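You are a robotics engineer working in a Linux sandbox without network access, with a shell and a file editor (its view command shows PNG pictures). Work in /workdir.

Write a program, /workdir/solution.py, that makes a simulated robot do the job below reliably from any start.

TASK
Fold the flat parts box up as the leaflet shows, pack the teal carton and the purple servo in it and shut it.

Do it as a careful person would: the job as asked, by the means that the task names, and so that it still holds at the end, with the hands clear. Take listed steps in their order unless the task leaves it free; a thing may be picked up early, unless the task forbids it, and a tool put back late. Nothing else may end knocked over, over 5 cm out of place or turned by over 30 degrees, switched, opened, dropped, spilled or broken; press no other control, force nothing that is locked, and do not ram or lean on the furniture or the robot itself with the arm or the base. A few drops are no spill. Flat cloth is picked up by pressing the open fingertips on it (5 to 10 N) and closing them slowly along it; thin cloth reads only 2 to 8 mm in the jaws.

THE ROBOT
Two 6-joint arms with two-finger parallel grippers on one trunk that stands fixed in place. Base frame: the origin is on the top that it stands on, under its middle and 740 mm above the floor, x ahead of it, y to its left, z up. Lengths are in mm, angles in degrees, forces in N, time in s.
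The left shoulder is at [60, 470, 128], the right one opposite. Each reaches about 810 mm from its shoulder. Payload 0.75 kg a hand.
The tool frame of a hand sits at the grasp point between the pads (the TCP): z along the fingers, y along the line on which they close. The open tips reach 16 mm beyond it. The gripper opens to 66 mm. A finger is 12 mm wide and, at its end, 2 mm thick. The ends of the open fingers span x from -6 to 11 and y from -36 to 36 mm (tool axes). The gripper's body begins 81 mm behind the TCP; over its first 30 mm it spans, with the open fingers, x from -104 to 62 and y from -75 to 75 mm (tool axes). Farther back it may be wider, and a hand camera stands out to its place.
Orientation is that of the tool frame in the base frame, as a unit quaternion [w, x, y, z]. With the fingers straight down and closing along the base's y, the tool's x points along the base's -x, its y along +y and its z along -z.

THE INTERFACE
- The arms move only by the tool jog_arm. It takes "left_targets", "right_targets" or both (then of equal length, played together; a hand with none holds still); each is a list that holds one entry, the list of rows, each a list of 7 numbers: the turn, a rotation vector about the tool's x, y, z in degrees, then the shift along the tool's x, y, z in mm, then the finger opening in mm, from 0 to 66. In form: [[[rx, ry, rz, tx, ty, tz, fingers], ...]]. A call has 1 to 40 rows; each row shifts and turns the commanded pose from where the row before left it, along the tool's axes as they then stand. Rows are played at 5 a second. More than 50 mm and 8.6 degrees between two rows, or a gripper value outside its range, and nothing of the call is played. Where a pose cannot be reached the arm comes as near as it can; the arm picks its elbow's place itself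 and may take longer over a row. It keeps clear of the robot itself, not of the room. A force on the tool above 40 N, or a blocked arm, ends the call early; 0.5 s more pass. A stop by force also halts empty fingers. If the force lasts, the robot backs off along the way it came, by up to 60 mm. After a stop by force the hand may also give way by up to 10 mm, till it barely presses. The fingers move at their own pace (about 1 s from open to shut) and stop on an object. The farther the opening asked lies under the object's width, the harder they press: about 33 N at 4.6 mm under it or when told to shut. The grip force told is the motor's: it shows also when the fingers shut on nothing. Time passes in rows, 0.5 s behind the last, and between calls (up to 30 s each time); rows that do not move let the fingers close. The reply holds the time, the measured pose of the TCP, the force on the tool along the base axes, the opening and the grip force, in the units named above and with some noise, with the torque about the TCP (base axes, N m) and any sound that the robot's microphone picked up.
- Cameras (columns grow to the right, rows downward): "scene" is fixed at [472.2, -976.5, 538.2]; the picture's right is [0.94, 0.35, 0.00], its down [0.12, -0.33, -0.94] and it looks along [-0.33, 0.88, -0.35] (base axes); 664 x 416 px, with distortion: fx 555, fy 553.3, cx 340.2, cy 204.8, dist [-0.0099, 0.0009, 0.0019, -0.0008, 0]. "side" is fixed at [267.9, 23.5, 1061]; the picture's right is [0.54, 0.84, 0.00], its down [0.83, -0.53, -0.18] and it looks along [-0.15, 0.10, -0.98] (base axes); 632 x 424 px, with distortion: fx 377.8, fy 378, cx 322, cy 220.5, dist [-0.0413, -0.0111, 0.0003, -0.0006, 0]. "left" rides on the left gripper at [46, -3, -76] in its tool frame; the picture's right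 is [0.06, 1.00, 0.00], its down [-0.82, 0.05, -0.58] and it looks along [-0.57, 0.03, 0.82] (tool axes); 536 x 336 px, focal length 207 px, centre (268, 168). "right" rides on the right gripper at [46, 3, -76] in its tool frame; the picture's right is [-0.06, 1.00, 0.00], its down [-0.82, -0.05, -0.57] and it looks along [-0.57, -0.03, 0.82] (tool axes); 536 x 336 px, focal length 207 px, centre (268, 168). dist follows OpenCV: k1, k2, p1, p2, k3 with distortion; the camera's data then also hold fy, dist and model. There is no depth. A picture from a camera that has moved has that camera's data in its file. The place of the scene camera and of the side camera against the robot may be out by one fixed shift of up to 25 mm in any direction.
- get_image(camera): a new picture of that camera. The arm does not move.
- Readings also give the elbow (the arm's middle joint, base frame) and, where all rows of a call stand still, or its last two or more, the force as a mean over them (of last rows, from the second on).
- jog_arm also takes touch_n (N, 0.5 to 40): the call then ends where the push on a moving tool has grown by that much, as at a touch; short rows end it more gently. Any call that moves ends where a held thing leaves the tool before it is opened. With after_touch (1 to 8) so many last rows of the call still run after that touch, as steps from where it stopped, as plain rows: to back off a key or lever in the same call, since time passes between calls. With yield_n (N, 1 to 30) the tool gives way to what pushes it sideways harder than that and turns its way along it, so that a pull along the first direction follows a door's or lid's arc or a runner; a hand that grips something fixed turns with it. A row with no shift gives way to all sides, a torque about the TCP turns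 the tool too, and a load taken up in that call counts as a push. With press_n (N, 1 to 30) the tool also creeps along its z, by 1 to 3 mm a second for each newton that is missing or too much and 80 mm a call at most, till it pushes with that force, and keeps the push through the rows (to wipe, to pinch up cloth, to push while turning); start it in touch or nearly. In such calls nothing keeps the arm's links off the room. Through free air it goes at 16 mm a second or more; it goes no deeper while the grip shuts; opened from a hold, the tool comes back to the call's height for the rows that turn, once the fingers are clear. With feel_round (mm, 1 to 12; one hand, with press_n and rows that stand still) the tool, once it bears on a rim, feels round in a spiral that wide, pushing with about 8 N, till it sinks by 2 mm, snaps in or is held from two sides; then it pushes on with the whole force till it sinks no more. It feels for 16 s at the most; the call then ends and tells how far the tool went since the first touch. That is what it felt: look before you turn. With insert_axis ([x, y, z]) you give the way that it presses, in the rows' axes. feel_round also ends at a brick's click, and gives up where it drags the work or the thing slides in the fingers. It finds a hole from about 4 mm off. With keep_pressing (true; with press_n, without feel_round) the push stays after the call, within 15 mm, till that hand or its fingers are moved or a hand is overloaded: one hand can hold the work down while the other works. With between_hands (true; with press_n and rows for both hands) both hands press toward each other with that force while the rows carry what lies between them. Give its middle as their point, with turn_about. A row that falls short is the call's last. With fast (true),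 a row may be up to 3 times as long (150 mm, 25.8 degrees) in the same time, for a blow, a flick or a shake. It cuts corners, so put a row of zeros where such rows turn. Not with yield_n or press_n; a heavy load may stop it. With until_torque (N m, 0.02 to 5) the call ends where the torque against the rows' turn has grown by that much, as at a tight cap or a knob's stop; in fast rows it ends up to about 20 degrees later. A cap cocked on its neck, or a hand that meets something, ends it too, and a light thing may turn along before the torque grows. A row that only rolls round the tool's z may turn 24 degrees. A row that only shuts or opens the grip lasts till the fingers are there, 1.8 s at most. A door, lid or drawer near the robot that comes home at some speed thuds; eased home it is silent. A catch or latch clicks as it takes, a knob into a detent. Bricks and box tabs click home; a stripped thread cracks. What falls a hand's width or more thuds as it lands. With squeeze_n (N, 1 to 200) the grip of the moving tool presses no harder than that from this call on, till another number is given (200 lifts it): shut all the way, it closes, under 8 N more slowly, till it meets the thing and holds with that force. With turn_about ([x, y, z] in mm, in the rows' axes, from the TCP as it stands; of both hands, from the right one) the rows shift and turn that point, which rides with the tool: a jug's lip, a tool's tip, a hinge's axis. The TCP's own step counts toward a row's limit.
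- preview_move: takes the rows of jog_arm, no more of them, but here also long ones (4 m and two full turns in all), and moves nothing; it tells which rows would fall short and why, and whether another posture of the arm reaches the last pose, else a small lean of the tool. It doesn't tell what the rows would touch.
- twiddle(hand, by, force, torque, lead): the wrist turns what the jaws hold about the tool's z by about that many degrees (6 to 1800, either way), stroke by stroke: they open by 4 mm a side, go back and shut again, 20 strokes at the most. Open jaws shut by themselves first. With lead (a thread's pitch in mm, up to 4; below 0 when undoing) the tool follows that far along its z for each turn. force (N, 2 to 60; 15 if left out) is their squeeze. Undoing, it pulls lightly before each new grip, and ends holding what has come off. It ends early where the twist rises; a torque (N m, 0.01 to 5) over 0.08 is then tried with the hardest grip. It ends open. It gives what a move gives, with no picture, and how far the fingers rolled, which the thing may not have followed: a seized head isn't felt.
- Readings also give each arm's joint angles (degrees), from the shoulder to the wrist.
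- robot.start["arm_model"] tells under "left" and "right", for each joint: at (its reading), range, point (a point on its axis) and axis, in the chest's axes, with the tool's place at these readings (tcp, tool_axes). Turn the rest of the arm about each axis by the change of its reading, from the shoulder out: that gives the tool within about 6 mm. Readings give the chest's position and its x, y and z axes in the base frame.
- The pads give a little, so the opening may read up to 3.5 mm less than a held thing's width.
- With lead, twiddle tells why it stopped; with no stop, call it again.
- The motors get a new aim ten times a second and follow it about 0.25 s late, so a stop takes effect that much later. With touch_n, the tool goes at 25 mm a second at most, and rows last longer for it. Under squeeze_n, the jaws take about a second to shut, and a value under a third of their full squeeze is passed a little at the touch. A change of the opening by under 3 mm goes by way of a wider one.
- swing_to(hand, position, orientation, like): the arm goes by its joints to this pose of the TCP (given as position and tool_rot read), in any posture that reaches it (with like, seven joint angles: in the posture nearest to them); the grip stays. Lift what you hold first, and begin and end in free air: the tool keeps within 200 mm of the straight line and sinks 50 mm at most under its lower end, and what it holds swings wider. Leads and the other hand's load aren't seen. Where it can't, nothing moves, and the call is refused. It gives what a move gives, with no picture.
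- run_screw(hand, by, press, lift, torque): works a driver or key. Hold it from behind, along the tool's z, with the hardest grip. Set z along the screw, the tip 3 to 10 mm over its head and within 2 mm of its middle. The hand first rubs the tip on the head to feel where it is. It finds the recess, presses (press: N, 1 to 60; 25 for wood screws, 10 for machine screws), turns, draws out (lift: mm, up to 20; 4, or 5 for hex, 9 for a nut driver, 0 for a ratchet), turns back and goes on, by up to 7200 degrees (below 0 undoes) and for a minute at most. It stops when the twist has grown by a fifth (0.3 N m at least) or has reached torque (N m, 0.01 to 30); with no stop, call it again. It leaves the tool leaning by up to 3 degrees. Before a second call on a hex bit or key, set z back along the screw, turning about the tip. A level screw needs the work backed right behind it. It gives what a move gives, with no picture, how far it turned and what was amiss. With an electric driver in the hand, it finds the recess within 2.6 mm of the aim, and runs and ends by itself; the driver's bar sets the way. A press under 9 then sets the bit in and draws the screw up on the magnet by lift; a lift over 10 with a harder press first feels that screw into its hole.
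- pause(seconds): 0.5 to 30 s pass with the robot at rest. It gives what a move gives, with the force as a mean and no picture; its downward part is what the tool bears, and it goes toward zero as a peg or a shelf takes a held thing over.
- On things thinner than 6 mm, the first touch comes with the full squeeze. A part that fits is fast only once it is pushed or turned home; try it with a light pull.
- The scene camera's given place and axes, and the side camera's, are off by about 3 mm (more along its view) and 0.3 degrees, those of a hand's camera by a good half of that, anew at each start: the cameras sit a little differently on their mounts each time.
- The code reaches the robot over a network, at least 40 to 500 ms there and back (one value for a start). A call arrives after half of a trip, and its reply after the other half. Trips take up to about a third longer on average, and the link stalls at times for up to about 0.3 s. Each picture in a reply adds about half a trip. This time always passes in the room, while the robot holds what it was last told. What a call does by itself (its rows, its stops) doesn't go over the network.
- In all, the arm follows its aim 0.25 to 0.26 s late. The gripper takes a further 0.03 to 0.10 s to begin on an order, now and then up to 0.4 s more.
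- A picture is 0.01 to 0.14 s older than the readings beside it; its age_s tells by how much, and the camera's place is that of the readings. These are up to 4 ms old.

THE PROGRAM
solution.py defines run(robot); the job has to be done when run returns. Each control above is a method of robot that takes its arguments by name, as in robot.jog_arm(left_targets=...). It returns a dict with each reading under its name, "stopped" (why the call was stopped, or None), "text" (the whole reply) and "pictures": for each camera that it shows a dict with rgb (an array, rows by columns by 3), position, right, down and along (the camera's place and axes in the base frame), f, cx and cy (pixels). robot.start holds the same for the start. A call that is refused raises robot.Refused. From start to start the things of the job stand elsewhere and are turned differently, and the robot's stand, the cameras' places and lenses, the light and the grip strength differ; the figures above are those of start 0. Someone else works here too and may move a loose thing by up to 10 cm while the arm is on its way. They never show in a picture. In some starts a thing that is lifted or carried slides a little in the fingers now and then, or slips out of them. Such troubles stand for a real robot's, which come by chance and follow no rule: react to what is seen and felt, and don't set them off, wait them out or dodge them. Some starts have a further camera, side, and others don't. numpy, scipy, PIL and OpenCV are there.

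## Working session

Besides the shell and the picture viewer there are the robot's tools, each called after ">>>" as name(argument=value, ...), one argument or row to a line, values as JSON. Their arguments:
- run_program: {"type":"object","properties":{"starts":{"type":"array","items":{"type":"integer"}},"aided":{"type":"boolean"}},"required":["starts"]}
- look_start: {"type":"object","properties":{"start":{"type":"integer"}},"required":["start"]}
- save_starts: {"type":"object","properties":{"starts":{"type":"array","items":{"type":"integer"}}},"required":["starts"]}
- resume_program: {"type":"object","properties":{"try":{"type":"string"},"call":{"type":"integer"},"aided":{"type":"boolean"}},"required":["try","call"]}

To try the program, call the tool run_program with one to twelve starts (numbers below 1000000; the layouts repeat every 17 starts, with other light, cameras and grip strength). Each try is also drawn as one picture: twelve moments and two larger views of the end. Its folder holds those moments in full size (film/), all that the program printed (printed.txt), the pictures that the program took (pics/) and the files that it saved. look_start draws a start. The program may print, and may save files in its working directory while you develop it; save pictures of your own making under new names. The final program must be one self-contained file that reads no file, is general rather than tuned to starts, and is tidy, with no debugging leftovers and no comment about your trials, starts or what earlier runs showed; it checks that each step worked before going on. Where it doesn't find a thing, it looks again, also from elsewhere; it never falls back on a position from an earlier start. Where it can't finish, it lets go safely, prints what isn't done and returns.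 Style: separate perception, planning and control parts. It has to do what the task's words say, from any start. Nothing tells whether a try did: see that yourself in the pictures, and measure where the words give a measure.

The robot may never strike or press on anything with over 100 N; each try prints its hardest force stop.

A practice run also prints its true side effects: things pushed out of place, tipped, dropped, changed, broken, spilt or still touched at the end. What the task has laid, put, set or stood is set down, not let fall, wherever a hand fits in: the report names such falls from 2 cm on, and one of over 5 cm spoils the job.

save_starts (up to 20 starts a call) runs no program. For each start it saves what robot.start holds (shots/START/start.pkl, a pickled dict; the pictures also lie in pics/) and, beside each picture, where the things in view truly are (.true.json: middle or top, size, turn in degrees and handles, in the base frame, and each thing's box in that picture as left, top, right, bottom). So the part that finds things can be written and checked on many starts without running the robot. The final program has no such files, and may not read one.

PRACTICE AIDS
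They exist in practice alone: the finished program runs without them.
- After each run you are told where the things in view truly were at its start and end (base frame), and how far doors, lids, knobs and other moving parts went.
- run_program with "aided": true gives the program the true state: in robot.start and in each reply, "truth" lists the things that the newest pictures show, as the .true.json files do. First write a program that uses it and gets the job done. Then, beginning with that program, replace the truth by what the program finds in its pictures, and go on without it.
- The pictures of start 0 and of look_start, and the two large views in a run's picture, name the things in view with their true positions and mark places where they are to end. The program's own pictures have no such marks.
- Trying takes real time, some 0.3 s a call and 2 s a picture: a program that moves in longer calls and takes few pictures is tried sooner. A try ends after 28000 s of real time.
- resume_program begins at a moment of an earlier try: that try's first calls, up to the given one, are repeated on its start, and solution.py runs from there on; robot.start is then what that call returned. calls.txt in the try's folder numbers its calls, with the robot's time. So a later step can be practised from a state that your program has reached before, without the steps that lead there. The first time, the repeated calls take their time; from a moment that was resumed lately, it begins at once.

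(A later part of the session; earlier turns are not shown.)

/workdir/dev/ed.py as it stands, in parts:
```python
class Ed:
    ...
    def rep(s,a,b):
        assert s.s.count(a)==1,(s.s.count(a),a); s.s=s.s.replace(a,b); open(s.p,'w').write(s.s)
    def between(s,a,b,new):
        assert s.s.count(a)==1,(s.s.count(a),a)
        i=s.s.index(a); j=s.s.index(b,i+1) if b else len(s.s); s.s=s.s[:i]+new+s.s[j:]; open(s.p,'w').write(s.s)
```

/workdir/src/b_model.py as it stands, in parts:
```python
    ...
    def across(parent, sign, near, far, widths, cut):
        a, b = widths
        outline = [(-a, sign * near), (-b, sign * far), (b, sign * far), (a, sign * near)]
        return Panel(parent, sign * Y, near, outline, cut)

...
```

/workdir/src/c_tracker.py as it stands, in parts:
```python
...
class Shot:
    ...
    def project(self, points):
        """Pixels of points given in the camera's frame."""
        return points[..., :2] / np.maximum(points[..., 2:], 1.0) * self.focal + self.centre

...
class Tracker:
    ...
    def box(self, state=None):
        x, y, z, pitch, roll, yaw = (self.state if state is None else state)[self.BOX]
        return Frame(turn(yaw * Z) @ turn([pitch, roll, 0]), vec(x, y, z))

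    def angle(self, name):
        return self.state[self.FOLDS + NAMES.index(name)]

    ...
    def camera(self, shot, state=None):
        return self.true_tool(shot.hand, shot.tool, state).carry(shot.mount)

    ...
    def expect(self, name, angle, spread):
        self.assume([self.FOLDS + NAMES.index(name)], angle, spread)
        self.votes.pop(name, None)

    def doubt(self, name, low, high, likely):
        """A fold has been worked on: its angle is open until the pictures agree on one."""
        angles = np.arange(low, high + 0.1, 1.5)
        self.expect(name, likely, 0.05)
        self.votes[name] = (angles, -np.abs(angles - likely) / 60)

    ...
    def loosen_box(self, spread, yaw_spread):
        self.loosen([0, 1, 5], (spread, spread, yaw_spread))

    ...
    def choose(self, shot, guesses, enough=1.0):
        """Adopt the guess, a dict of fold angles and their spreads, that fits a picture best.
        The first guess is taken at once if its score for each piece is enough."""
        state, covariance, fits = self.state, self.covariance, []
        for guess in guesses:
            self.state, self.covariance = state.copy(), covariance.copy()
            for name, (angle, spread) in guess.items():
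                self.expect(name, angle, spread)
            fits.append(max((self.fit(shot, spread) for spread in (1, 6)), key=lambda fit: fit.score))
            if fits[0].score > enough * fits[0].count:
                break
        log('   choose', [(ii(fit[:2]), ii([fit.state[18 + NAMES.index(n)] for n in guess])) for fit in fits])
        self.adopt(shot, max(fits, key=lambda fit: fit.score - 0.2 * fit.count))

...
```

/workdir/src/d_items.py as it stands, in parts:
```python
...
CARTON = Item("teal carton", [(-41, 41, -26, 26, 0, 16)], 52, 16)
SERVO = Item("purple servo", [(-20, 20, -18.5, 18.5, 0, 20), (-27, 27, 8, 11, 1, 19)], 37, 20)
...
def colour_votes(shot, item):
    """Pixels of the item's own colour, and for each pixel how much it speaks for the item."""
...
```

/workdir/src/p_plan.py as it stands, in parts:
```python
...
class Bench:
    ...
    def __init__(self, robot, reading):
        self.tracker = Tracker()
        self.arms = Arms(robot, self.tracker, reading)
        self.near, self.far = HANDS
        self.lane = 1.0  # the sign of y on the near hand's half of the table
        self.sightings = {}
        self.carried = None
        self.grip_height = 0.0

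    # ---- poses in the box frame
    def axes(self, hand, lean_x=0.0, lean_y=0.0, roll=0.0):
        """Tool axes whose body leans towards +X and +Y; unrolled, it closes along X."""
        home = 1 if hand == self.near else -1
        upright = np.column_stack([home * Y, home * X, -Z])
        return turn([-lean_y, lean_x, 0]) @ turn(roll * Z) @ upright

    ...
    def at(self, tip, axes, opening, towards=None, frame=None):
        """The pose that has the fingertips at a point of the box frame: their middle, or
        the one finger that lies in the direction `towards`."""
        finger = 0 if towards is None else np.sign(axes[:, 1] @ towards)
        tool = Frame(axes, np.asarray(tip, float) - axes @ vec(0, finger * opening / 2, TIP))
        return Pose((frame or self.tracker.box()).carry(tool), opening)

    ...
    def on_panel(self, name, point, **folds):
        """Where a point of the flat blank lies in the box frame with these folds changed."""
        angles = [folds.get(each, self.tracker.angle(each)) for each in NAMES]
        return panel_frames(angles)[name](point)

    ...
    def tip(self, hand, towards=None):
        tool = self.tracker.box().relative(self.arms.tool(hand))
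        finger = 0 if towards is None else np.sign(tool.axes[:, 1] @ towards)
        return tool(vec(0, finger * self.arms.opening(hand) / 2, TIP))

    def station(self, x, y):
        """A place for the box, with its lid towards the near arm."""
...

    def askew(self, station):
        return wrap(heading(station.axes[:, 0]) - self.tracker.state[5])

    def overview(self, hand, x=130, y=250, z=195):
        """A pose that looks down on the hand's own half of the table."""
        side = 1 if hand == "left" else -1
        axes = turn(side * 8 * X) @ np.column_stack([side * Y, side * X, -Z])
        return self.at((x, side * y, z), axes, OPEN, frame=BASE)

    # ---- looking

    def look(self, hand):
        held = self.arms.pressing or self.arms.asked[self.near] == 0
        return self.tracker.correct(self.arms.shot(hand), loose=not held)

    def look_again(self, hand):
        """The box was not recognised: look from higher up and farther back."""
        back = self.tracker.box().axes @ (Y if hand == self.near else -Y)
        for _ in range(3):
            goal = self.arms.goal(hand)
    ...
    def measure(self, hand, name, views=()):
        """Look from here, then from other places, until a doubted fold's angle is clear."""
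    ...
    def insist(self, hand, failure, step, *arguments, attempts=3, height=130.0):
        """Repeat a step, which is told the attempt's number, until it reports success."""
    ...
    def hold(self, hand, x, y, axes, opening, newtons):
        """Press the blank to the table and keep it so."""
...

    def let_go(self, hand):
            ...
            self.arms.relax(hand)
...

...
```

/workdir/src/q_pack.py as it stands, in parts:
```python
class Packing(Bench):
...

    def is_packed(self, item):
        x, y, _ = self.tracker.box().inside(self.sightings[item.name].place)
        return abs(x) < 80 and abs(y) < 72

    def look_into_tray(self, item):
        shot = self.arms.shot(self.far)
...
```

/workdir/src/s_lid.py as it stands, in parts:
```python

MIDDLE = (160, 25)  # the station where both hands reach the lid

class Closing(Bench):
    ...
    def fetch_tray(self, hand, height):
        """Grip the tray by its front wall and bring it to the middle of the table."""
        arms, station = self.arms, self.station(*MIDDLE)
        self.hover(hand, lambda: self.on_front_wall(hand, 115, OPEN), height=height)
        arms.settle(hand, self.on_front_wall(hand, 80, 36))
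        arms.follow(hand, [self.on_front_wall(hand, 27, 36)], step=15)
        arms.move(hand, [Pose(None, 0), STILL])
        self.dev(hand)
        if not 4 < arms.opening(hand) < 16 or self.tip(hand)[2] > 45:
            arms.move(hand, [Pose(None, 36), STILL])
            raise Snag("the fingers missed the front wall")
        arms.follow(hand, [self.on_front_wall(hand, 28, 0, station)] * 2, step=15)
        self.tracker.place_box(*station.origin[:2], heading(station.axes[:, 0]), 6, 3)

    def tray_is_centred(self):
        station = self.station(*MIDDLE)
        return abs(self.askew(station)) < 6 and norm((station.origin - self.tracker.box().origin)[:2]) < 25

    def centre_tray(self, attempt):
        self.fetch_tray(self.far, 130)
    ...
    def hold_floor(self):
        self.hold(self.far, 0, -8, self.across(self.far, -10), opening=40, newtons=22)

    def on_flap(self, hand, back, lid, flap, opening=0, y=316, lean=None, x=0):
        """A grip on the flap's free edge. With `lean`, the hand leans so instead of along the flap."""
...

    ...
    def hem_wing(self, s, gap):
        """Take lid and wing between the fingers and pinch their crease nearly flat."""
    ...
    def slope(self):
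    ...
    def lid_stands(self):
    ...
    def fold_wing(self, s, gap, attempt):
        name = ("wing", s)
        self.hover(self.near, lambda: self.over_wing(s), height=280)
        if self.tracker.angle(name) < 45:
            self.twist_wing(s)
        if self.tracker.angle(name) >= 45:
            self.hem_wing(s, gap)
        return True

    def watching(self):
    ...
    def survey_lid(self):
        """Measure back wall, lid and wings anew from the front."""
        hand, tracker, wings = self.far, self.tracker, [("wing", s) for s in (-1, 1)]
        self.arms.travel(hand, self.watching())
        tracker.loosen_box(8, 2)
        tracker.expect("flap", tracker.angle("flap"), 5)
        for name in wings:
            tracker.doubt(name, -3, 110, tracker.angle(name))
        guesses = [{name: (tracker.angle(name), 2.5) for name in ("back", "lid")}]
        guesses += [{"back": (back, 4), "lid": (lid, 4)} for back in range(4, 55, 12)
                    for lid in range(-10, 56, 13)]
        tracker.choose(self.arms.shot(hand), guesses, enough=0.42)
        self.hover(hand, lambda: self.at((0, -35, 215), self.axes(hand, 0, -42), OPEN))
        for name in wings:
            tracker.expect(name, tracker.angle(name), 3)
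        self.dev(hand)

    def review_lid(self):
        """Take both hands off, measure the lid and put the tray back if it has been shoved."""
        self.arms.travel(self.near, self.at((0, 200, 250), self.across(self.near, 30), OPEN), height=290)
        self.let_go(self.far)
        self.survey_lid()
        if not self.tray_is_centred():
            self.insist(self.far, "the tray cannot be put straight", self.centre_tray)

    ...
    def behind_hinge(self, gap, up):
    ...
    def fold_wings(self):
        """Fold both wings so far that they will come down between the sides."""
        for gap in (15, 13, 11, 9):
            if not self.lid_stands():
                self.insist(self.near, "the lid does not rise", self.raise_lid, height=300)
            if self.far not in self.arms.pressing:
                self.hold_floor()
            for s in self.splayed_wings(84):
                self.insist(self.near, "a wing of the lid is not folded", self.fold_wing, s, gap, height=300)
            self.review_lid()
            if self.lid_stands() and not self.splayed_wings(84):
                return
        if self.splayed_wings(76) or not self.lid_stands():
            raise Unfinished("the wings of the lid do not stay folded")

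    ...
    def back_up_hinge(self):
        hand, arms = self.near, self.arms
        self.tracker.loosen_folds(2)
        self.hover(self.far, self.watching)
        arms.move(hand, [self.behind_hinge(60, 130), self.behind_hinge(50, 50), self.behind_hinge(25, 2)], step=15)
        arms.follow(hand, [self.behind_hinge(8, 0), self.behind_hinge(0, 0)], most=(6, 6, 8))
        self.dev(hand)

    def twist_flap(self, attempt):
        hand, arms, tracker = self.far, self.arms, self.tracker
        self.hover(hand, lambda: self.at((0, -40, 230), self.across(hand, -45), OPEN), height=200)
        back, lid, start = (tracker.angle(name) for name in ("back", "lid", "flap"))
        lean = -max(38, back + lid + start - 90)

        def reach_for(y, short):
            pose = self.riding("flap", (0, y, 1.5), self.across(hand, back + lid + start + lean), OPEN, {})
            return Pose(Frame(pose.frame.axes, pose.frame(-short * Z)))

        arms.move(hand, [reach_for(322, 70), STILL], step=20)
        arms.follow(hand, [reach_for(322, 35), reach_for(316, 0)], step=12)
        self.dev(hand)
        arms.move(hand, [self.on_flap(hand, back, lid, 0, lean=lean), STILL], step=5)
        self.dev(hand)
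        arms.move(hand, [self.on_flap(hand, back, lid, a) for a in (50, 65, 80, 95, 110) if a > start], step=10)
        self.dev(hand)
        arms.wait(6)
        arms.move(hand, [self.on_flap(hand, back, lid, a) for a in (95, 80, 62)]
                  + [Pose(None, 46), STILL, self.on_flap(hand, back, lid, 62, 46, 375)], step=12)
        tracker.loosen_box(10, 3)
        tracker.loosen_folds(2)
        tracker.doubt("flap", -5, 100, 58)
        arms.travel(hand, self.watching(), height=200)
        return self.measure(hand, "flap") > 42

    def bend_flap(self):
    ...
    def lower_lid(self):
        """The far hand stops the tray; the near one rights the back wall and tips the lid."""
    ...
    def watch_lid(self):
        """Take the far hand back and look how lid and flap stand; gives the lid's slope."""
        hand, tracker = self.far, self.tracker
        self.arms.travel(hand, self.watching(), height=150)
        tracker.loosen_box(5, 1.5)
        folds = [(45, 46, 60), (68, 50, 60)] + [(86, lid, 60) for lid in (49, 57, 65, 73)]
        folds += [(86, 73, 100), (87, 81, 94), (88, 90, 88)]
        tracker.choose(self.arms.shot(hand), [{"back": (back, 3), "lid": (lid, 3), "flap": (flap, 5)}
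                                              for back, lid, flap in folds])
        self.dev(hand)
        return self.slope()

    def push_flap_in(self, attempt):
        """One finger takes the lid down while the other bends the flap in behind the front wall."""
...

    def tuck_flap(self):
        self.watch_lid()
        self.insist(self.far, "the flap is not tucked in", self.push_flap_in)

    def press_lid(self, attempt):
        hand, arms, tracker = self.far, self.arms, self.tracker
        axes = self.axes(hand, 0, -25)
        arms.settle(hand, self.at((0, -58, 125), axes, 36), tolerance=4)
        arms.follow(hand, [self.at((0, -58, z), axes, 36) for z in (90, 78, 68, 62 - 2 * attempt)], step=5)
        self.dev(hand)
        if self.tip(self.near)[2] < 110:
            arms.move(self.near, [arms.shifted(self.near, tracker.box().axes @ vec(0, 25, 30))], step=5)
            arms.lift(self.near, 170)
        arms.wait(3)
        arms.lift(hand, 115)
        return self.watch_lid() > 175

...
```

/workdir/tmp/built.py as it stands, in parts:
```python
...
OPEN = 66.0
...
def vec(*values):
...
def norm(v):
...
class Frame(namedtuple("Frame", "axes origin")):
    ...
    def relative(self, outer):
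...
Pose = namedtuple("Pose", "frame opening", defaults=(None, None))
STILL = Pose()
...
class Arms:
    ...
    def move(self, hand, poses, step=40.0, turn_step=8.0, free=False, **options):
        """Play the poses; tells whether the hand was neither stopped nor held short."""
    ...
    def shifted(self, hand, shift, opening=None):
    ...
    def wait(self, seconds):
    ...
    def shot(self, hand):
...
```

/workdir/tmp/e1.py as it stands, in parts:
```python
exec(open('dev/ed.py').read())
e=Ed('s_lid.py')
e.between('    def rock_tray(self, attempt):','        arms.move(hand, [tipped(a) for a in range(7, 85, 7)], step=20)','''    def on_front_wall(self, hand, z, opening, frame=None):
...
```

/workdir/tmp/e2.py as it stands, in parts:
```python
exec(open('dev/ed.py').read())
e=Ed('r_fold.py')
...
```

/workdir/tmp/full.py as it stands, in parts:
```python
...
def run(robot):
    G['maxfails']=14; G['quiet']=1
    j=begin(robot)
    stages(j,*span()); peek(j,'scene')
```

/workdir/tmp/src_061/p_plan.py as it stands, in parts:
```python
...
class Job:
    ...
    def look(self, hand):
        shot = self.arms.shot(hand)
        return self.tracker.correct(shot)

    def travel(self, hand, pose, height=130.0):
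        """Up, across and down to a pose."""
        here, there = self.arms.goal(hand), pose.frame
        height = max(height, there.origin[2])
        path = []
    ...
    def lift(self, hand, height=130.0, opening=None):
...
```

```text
truly, at the end (base frame, mm): flat parts box middle [172.0, -10.0, 2.0], turned 176.0 degrees; teal carton middle [141.0, 4.0, 11.0], turned 176.0 degrees; flat parts box inside top [172.0, -11.0, 3.0], turned 176.0 degrees; purple servo middle [217.0, -5.0, 13.0], turned 0.0 degrees; flat parts box lid middle [167.0, -75.0, 121.0], turned to 54.1 degrees (shut 90.0, open 0.0); flat parts box lid flap middle [172.0, -13.0, 195.0], turned to 38.4 degrees (shut 90.0, open 0.0); flat parts box left lid wing middle [255.0, -60.0, 112.0], turned to 93.0 degrees (shut 90.0, open 0.0); flat parts box right lid wing middle [84.0, -48.0, 112.0], turned to 93.8 degrees (shut 90.0, open 0.0); flat parts box back wall middle [166.0, -103.0, 28.0], turned to 66.7 degrees (shut 90.0, open 0.0); flat parts box left back ear middle [228.0, -92.0, 30.0], turned to 89.6 degrees (shut 90.0, open 0.0); flat parts box right back ear middle [104.0, -85.0, 31.0], turned to 87.8 degrees (shut 90.0, open 0.0); flat parts box wall top middle [177.0, 69.0, 60.0], turned to 82.4 degrees (shut 90.0, open 0.0); flat parts box left side middle [263.0, -16.0, 31.0], turned to 91.1 degrees (shut 90.0, open 0.0); flat parts box right side middle [80.0, -3.0, 31.0], turned to 88.8 degrees (shut 90.0, open 0.0); flat parts box front wall middle [177.0, 72.0, 31.0], turned to 89.6 degrees (shut 90.0, open 0.0); flat parts box inner wall middle [177.0, 65.0, 32.0], turned to 96.8 degrees (shut 90.0, open 0.0)
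truly, parts that move: flat parts box left side turns from 90 (shut) to 0 (open) degrees: 0 at the start, 0 to 161 on the way, 91.1 at the end; flat parts box left front ear turns from 90 (shut) to 0 (open) degrees: -0 at the start, -78 to 149.7 on the way, 89.6 at the end; flat parts box left back ear turns from 90 (shut) to 0 (open) degrees: 0 at the start, -78 to 163.3 on the way, 89.6 at the end; flat parts box front wall turns from 90 (shut) to 0 (open) degrees: -0 at the start, -0.1 to 90.5 on the way, 89.6 at the end; flat parts box wall top turns from 90 (shut) to 0 (open) degrees: -0 at the start, -0 to 97.5 on the way, 82.4 at the end; flat parts box inner wall turns from 90 (shut) to 0 (open) degrees: -0 at the start, -0 to 109.3 on the way, 96.8 at the end; flat parts box back wall turns from 90 (shut) to 0 (open) degrees: -0 at the start, -3.3 to 90.4 on the way, 66.7 at the end; flat parts box left lid wing turns from 90 (shut) to 0 (open) degrees: 0 at the start, 0 to 163.1 on the way, 93 at the end
   7 s  done: find the box and the two items
  21 s  done: clear the work place
 257 s  done: fold the sides up
 297 s  done: turn the back ears in
 370 s  done: turn the front ears in
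 416 s  done: raise the front wall
 434 s  done: square the sides
 489 s  done: click the inner wall home
 535 s  done: crease the back wall
 584 s  done: raise the lid
 702 s  done: fold the lid's wings
 756 s  done: pack the carton and the servo
 797 s  done: fold the lid's flap
 818 s  done: lower the lid
Stopped: the flap is not tucked in. Not done: tuck the flap in; shut the lid

start 111: the program ran to its end; ended at 1068 s after 651 calls; force stops 3, the hardest at 47 N; side effects: post box lid is still touched; picture: runs/083_start111/film.png
truly, at the start (base frame, mm): flat parts box middle [96.0, -182.0, 2.0], turned 155.0 degrees; teal carton middle [53.0, 169.0, 8.0], turned -158.0 degrees; flat parts box inside top [95.0, -184.0, 3.0], turned 155.0 degrees; purple servo middle [104.0, 89.0, 10.0], turned 180.0 degrees; white basket middle [325.0, 215.0, 30.0], turned -90.0 degrees; red t-shirt middle [337.0, 197.0, 40.0]; box leaflet middle [445.0, -191.0, 133.0], turned -86.0 degrees; flat parts box left back ear middle [159.0, -331.0, 2.0], turned to 0.0 degrees (shut 90.0, open 0.0); flat parts box left side middle [205.0, -234.0, 2.0], turned to -0.0 degrees (shut 90.0, open 0.0); flat parts box left front ear middle [251.0, -137.0, 2.0], turned to -0.0 degrees (shut 90.0, open 0.0); flat parts box left lid wing middle [101.0, -428.0, 2.0], turned to 0.0 degrees (shut 90.0, open 0.0); flat parts box back wall middle [48.0, -283.0, 2.0], turned to -0.0 degrees (shut 90.0, open 0.0); flat parts box lid middle [3.0, -378.0, 2.0], turned to -0.0 degrees (shut 90.0, open 0.0); flat parts box front wall middle [143.0, -82.0, 2.0], turned to -0.0 degrees (shut 90.0, open 0.0); flat parts box wall top middle [157.0, -53.0, 2.0], turned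 to -0.0 degrees (shut 90.0, open 0.0)
truly, at the end (base frame, mm): flat parts box middle [151.0, -37.0, 2.0], turned -180.0 degrees; teal carton middle [117.0, -36.0, 11.0], turned -1.0 degrees; flat parts box inside top [151.0, -38.0, 3.0], turned -180.0 degrees; purple servo middle [199.0, -36.0, 13.0], turned -177.0 degrees; flat parts box lid middle [152.0, -101.0, 120.0], turned to 54.2 degrees (shut 90.0, open 0.0); flat parts box lid flap middle [151.0, -46.0, 206.0], turned to 3.5 degrees (shut 90.0, open 0.0); flat parts box left lid wing middle [237.0, -79.0, 112.0], turned to 93.0 degrees (shut 90.0, open 0.0); flat parts box right lid wing middle [65.0, -80.0, 112.0], turned to 90.2 degrees (shut 90.0, open 0.0); flat parts box back wall middle [152.0, -130.0, 28.0], turned to 67.4 degrees (shut 90.0, open 0.0); flat parts box left back ear middle [213.0, -115.0, 30.0], turned to 88.7 degrees (shut 90.0, open 0.0); flat parts box right back ear middle [89.0, -116.0, 31.0], turned to 88.3 degrees (shut 90.0, open 0.0); flat parts box wall top middle [151.0, 42.0, 60.0], turned to 81.2 degrees (shut 90.0, open 0.0); flat parts box left side middle [242.0, -36.0, 31.0], turned to 90.8 degrees (shut 90.0, open 0.0); flat parts box right side middle [59.0, -37.0, 31.0], turned to 89.1 degrees (shut 90.0, open 0.0); flat parts box front wall middle [151.0, 45.0, 31.0], turned to 89.6 degrees (shut 90.0, open 0.0); flat parts box inner wall middle [151.0, 38.0, 32.0], turned to 98.0 degrees (shut 90.0, open 0.0)
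truly, parts that move: flat parts box left back ear turns from 90 (shut) to 0 (open) degrees: 0 at the start, -61.1 to 157.7 on the way, 88.7 at the end; flat parts box left side turns from 90 (shut) to 0 (open) degrees: -0 at the start, -0 to 157.1 on the way, 90.8 at the end; flat parts box left front ear turns from 90 (shut) to 0 (open) degrees: -0 at the start, -60.8 to 156.2 on the way, 89.6 at the end; flat parts box left lid wing turns from 90 (shut) to 0 (open) degrees: 0 at the start, 0 to 163.2 on the way, 93 at the end; flat parts box back wall turns from 90 (shut) to 0 (open) degrees: -0 at the start, -3.1 to 90.5 on the way, 67.4 at the end; flat parts box lid turns from 90 (shut) to 0 (open) degrees: -0 at the start, -1 to 88.7 on the way, 54.2 at the end; flat parts box front wall turns from 90 (shut) to 0 (open) degrees: -0 at the start, -0.3 to 91 on the way, 89.6 at the end; flat parts box wall top turns from 90 (shut) to 0 (open) degrees: -0 at the start, -0 to 97 on the way, 81.2 at the end
   7 s  done: find the box and the two items
  46 s  done: clear the work place
 414 s  done: fold the sides up
 450 s  done: turn the back ears in
 548 s  done: turn the front ears in
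 590 s  done: raise the front wall
 607 s  done: square the sides
 658 s  done: click the inner wall home
 703 s  done: crease the back wall
 749 s  done: raise the lid
 861 s  done: fold the lid's wings
 920 s  done: pack the carton and the servo
 957 s  done: fold the lid's flap
 978 s  done: lower the lid
Stopped: the flap is not tucked in. Not done: tuck the flap in; shut the lid
```

```bash
cd /workdir; cp solution.py tmp/final_083.py; cp -r src tmp/src_083; ls runs/083_start100 runs/083_start100/pics | tail -22 | tr '\n' ' '; tail -5 runs/083_start100/calls.txt; cat > dev/lp.py <<'E'
import sys,glob,cv2,numpy as np
ims=[]
for a in sys.argv[3:]:
    r,sel=a.split(':'); fs=sorted(glob.glob(f'/workdir/runs/{r}/pics/*.png'))
    for k in eval('['+sel+']'):
        im=cv2.imread(fs[k]); n=fs[k].split('/')[-1][:-4]
        if 'left' in n or 'right' in n: im=im[::-1,::-1].copy()
        cv2.putText(im,r[-3:]+' '+n,(5,18),0,.6,(0,255,255),2); ims.append(im)
c,W=int(sys.argv[1]),int(sys.argv[2])
ims=[cv2.resize(a,(W,W*336//536),interpolation=cv2.INTER_AREA) for a in ims]
while len(ims)%c: ims.append(ims[0]*0)
cv2.imwrite('/workdir/tmp/m.png',np.vstack([np.hstack(ims[i:i+c]) for i in range(0,len(ims),c)]))
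E
python3 dev/lp.py 4 400 "083_start100:*range(-12,0)"
```

```text
518_left.json 518_left.png 528_left.json 528_left.png 530_left.json 530_left.png 540_left.json 540_left.png 556_left.json 556_left.png 558_left.json 558_left.png 560_left.json 560_left.png 562_left.json 562_left.png 576_left.json 576_left.png 588_left.json 588_left.png 599_left.json 599_left.png 542 941.3 s jog_arm
543 945.0 s pause
544 946.2 s jog_arm
545 948.0 s jog_arm
546 948.2 s get_image
```

View /workdir/tmp/m.png

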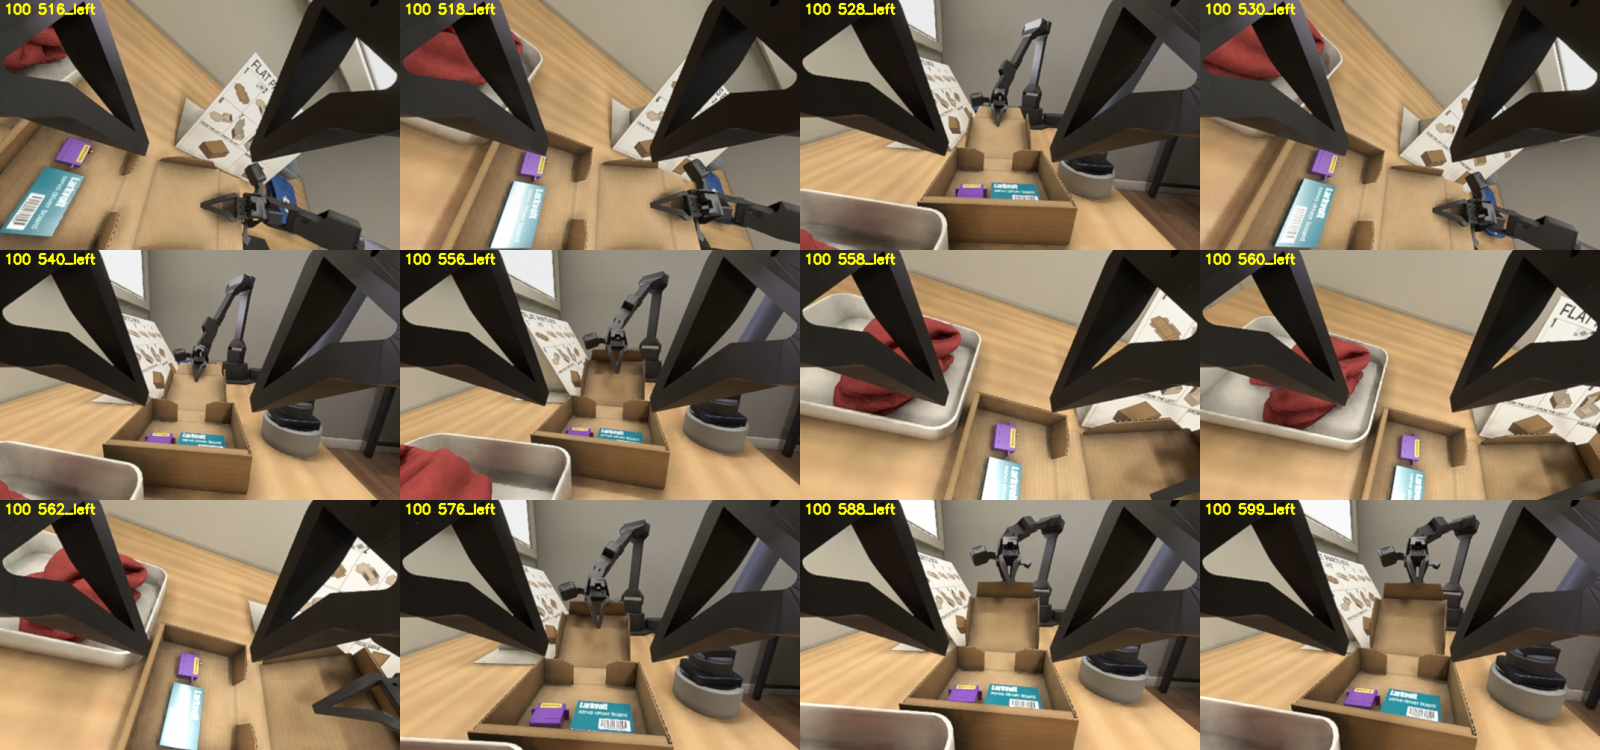

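```bash
cd /workdir; python3 dev/lp.py 4 400 "083_start100:*range(-24,-12)"; cp tmp/m.png tmp/m1.png; python3 dev/lp.py 5 320 "083_start109:*range(-13,-3)" "083_start110:*range(-13,-3)" "083_start111:*range(-12,-2)"
```

```text
(no output)
```

View /workdir/tmp/m1.png

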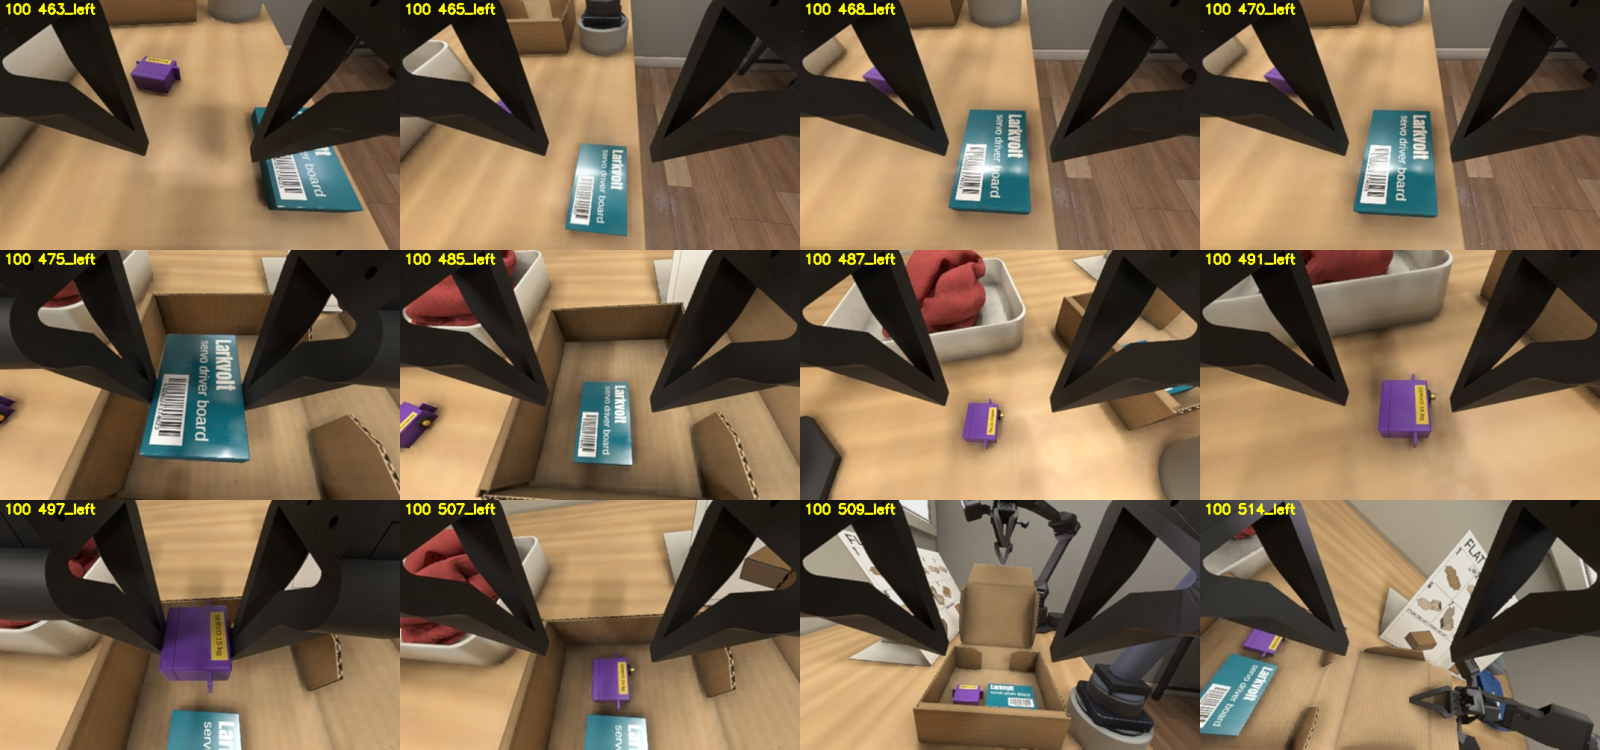

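View /workdir/tmp/m.png

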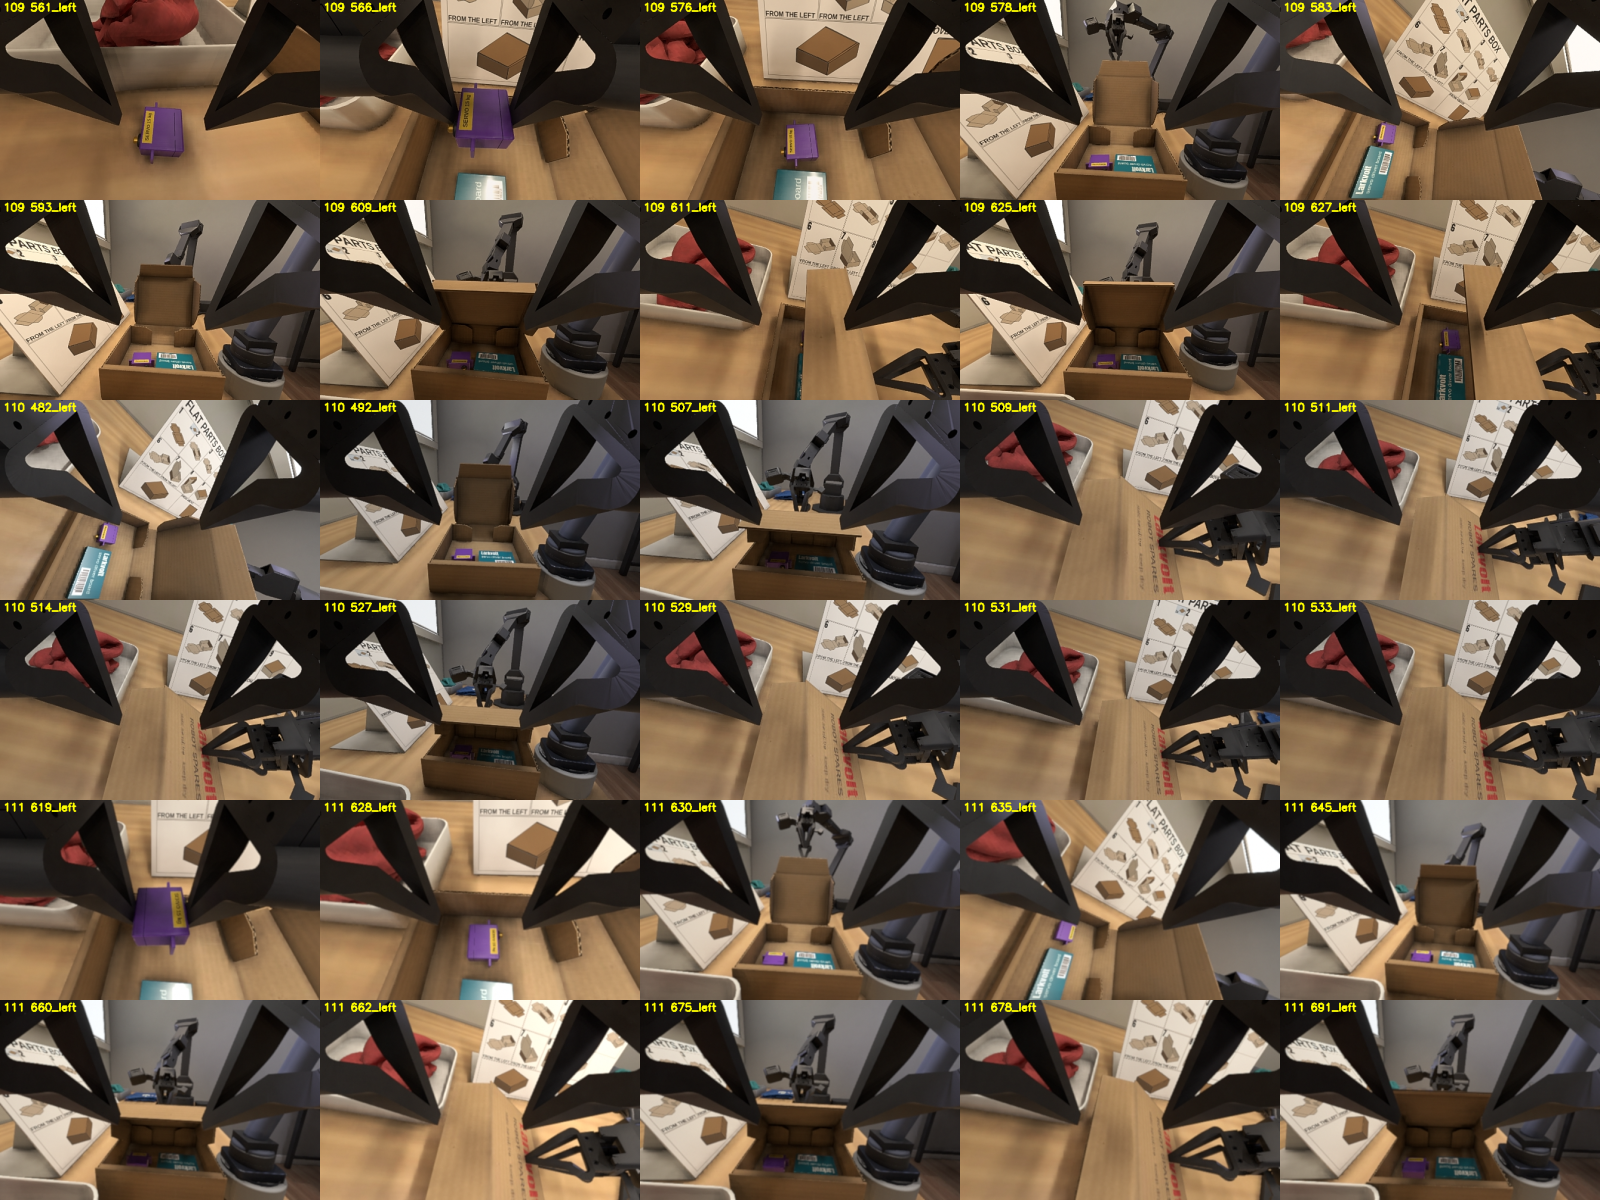

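```bash
cd /workdir; sed -n 1,40p src/d_items.py; grep -n "^WALL\|WALL," src/b_model.py; grep -n "def project" -A6 src/c_tracker.py
```

```text
# ---- the two things to pack

# Blocks are (x from, x to, y from, y to, z from, z to); the fingers close along y.
Item = namedtuple("Item", "name blocks width height")
CARTON = Item("teal carton", [(-41, 41, -26, 26, 0, 16)], 52, 16)
SERVO = Item("purple servo", [(-20, 20, -18.5, 18.5, 0, 20), (-27, 27, 8, 11, 1, 19)], 37, 20)
Sighting = namedtuple("Sighting", "place yaw quality")


def colour_votes(shot, item):
    """Pixels of the item's own colour, and for each pixel how much it speaks for the item."""
    logs = np.log(cv2.GaussianBlur(shot.rgb, (3, 3), 0).astype(np.float32) + 12)
    red, green, blue = np.moveaxis(logs, -1, 0)
    teal = (green - red > 0.12) & (blue - red > 0.12) & (blue - green < 0.35)
    purple = (blue - green > 0.2) & (red - green > 0.1)
    own, other = (teal, purple) if item is CARTON else (purple, teal)
    own = cv2.morphologyEx((own & shot.free).astype(np.uint8), cv2.MORPH_OPEN, np.ones((2, 2)))
    votes = np.where(other | (blue - red < -0.25), -1.0, 0.35 if item is CARTON else -0.3)
    if item is SERVO:
        votes[green - blue > 0.85] = 0.3  # its yellow label
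    votes[green < np.log(50)] = 0.0
    return own, (np.where(own, 1.0, votes) * shot.free).astype(np.float32)


def find_item(shot, camera, item, near, within, level=0.0):
    """Fit the item's outline, lying at this level, to the picture; None if it is not there."""
    own, votes = colour_votes(shot, item)
    blocks = [np.array([(x, y, z) for x in b[:2] for y in b[2:4] for z in b[4:]], float)
              for b in item.blocks]

    def match(x, y, yaw):
        """The votes inside the outline, and its area."""
        frame = camera.relative(Frame(turn(yaw * Z), vec(x, y, level)))
        corners = [shot.project(frame(block)).clip(-500, 1000) for block in blocks]
        low = np.vstack(corners).min(0).astype(int).clip(0)
        high = np.vstack(corners).max(0).astype(int).clip(0) + 2
        window = votes[low[1]:high[1], low[0]:high[0]]
        if window.size == 0:
10:WALL = 58.5
35:    def project(self, points):
36-        """Pixels of points given in the camera's frame."""
37-        return points[..., :2] / np.maximum(points[..., 2:], 1.0) * self.focal + self.centre
38-
39-    def mount_error(self, opening):
40-        """How far the camera sits from its given place, told by the open fingers' corners."""
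41-        if opening < OPEN - 1.5:
```

```bash
cd /workdir; cat > tmp/e3.py <<'E'
exec(open('dev/ed.py').read())
e=Ed('b_model.py'); e.rep('WALL = 58.5\n','')
e=Ed('d_items.py')
e.rep('''def find_item(shot''','''def contents_show(shot, camera):
    """Whether a camera, given in the box frame, sees the items' colours inside the tray."""
    corners = np.array([(x, y, z) for x in (-75, 75) for y in (-70, 70) for z in (0, 25)], float)
    inside = np.zeros(shot.free.shape, np.uint8)
    cv2.fillConvexPoly(inside, cv2.convexHull(shot.project(camera.inside(corners)).clip(-500, 1000).astype(np.int32)), 1)
    return sum((colour_votes(shot, item)[0] & inside).sum() for item in (CARTON, SERVO)) > 150


def find_item(shot''')
e=Ed('s_lid.py')
e.rep('MIDDLE = (160, 25)','MIDDLE = (170, 25)')
e.rep('''        station = self.station(*MIDDLE)
        return abs(self.askew(station)) < 6 and norm((station.origin - self.tracker.box().origin)[:2]) < 25
''','''        station = self.station(*MIDDLE)
        x, y, _ = station.origin - self.tracker.box().origin
        return abs(self.askew(station)) < 7 and abs(x) < 16 and abs(y) < 25
''')
e.rep('''        self.hold(self.far, 0, -8, self.across(self.far, -10), opening=40, newtons=22)
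''','''        if self.is_packed(CARTON):
            self.hold(self.far, 0, -52, self.axes(self.far, 0, -4), opening=46, newtons=22)
        else:
            self.hold(self.far, 0, -8, self.across(self.far, -10), opening=46, newtons=24)
''')
e.rep('''            self.hem_wing(s, gap)
        return True
''','''            self.hem_wing(s, gap - 2 * attempt)
        return attempt > 0 or not 45 <= self.tracker.angle(name) < 86
''')
e.rep('''        for name in wings:
            tracker.doubt(name, -3, 110, tracker.angle(name))
''','''        before = {name: tracker.angle(name) for name in wings}
        for name in wings:
            tracker.doubt(name, -3, 110, before[name])
''')
e.rep('''            tracker.expect(name, tracker.angle(name), 3)
        self.dev(hand)''','''            tracker.expect(name, min(tracker.angle(name), before[name] + 2), 3)
        self.dev(hand)''')
e.rep('for gap in (15, 13, 11, 9):','for gap in (15, 13, 12, 11):')
e.rep('''        self.arms.travel(self.near, self.at((0, 200, 250), self.across(self.near, 30), OPEN), height=290)
        self.let_go(self.far)''','''        self.arms.travel(self.near, self.behind_lid(200, 250), height=290)
        self.let_go(self.far)''')
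e.rep('''    def review_lid(self):''','''    def behind_lid(self, y, z):
        return self.at((0, y, z), self.across(self.near, 30), OPEN)

    def review_lid(self):''')
e.rep('''        arms.move(hand, [self.behind_hinge(60, 130), self.behind_hinge(50, 50), self.behind_hinge(25, 2)], step=15)
''','''        _, y, z = self.on_panel("flap", (0, FLAP_EDGE, 0), flap=-20)
        arms.move(hand, [self.at((0, y + 35, z + up), self.across(hand, lean), 36, -Y) for up, lean in ((35, 30), (-45, 40))],
                  step=15)
        arms.move(hand, [self.behind_hinge(45, 55), self.behind_hinge(25, 2)], step=15)
''')
e.between('''        arms.move(hand, [self.on_flap(hand, back, lid, a) for a in (50, 65''','''        tracker.loosen_box(10, 3)''','''        way = np.linspace((lid, lean), (66 - 5 * attempt - back, -105), 7)
        arms.move(hand, [self.on_flap(hand, back, led_back, 0, lean=leaning) for led_back, leaning in way], step=10)
        self.dev(hand)
        arms.wait(6)
        lid = min(lid, 88 - back)
        arms.move(hand, [self.on_flap(hand, back, lid - less, a) for less, a in ((10, 105), (5, 85), (2, 68))]
                  + [Pose(None, 46), STILL, self.on_flap(hand, back, lid, 66, 46, 375)], step=12)
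''')
e.rep('tracker.doubt("flap", -5, 100, 58)','tracker.doubt("flap", -5, 100, 64)')
e.rep('return self.measure(hand, "flap") > 42','''self.flap_rest = self.measure(hand, "flap")
        return self.flap_rest > 54 - 6 * attempt''')
e.between('''        folds = [(45, 46, 60)''','''        self.dev(hand)
        return self.slope()''','''        shot = self.arms.shot(hand)
        folds = [(back, lid, self.flap_rest) for back, lid in ((18, 38), (32, 46), (45, 48), (66, 52), (86, 40))]
        folds += [(86, lid, flap) for lid in (49, 57, 65, 73) for flap in (self.flap_rest, 38, 12)]
        if not contents_show(shot, tracker.box().relative(tracker.camera(shot))):
            folds += [(86, 73, 100), (87, 81, 94), (88, 90, 88)]
        tracker.choose(shot, [{"back": (back, 3), "lid": (lid, 3), "flap": (flap, 5)} for back, lid, flap in folds])
''')
e.between('''    def tuck_flap(self):''','''    def press_lid''','''    def release_hinge(self):
        if self.tip(self.near)[2] < 110:
            self.arms.move(self.near, [self.arms.shifted(self.near, self.tracker.box().axes @ vec(0, 70, 25))], step=8)

    def open_again(self):
        """Let the lid spring up, bend its flap anew and bring it down again."""
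        self.release_hinge()
        self.arms.move(self.near, [self.behind_lid(190, 170), self.behind_lid(200, 250), STILL], step=20, free=True)
        self.flap_rest = self.tracker.angle("flap")
        self.watch_lid()
        if not self.lid_stands():
            self.insist(self.near, "the lid does not rise", self.raise_lid, height=300)
            self.review_lid()
        self.bend_flap()
        self.lower_lid()
        self.watch_lid()

    def tuck_flap(self):
        def tuck(attempt):
            if self.slope() < 126 or self.tracker.angle("flap") < 46 or attempt == 3:
                self.open_again()
            return self.push_flap_in(min(attempt, 2))

        self.watch_lid()
        self.insist(self.far, "the flap is not tucked in", tuck, attempts=5)

''')
e.rep('''        if self.tip(self.near)[2] < 110:
            arms.move(self.near, [arms.shifted(self.near, tracker.box().axes @ vec(0, 25, 30))], step=5)
            arms.lift(self.near, 170)
''','''        self.release_hinge()
        arms.lift(self.near, 170)
''')
e=Ed('q_pack.py')
ip='''    def is_packed(self, item):
        x, y, _ = self.tracker.box().inside(self.sightings[item.name].place)
        return abs(x) < 80 and abs(y) < 72

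'''
e.rep(ip,'')
e=Ed('p_plan.py')
e.rep('    # ---- looking\n\n','    # ---- looking\n\n'+ip)
e.rep('        self.grip_height = 0.0\n','        self.grip_height = 0.0  # of the near fingertips on the side that they hold\n        self.flap_rest = 0.0  # the angle to which the lid\'s flap springs back\n')
E
python3 tmp/e3.py; grep -n "FLAP_Y *[,=]" src/b_model.py | head -3; grep -n "341" src/b_model.py
```

```text
11:LID_Y, FLAP_Y, WING_X = 139.5, 292.3, 86.0
35:    panels["lid"] = across("back", 1, LID_Y, FLAP_Y, (WING_X, WING_X), ())
36:    panels["flap"] = across("lid", 1, FLAP_Y, 341, (82, 71), range(3))
36:    panels["flap"] = across("lid", 1, FLAP_Y, 341, (82, 71), range(3))
```

```bash
cd /workdir; sed -i 's/^LID_Y, FLAP_Y, WING_X = 139.5, 292.3, 86.0/LID_Y, FLAP_Y, FLAP_EDGE, WING_X = 139.5, 292.3, 341.0, 86.0/; s/FLAP_Y, 341, (82/FLAP_Y, FLAP_EDGE, (82/' src/b_model.py; python3 - <<'E'
exec(open('dev/ed.py').read())
e=Ed('c_tracker.py')
e.rep("for n in guess])) for fit in fits])","for n in guess])) for fit in sorted(fits, key=lambda f: .2 * f.count - f.score)[:3]])")
E
sed -i "s/G\['maxfails'\]=14/G['maxfails']=30/" tmp/full.py; python3 -c "exec(open('dev/hook.py').read())"; rm -f log.txt; cp tmp/full.py solution.py
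```

```text
(no output)
```

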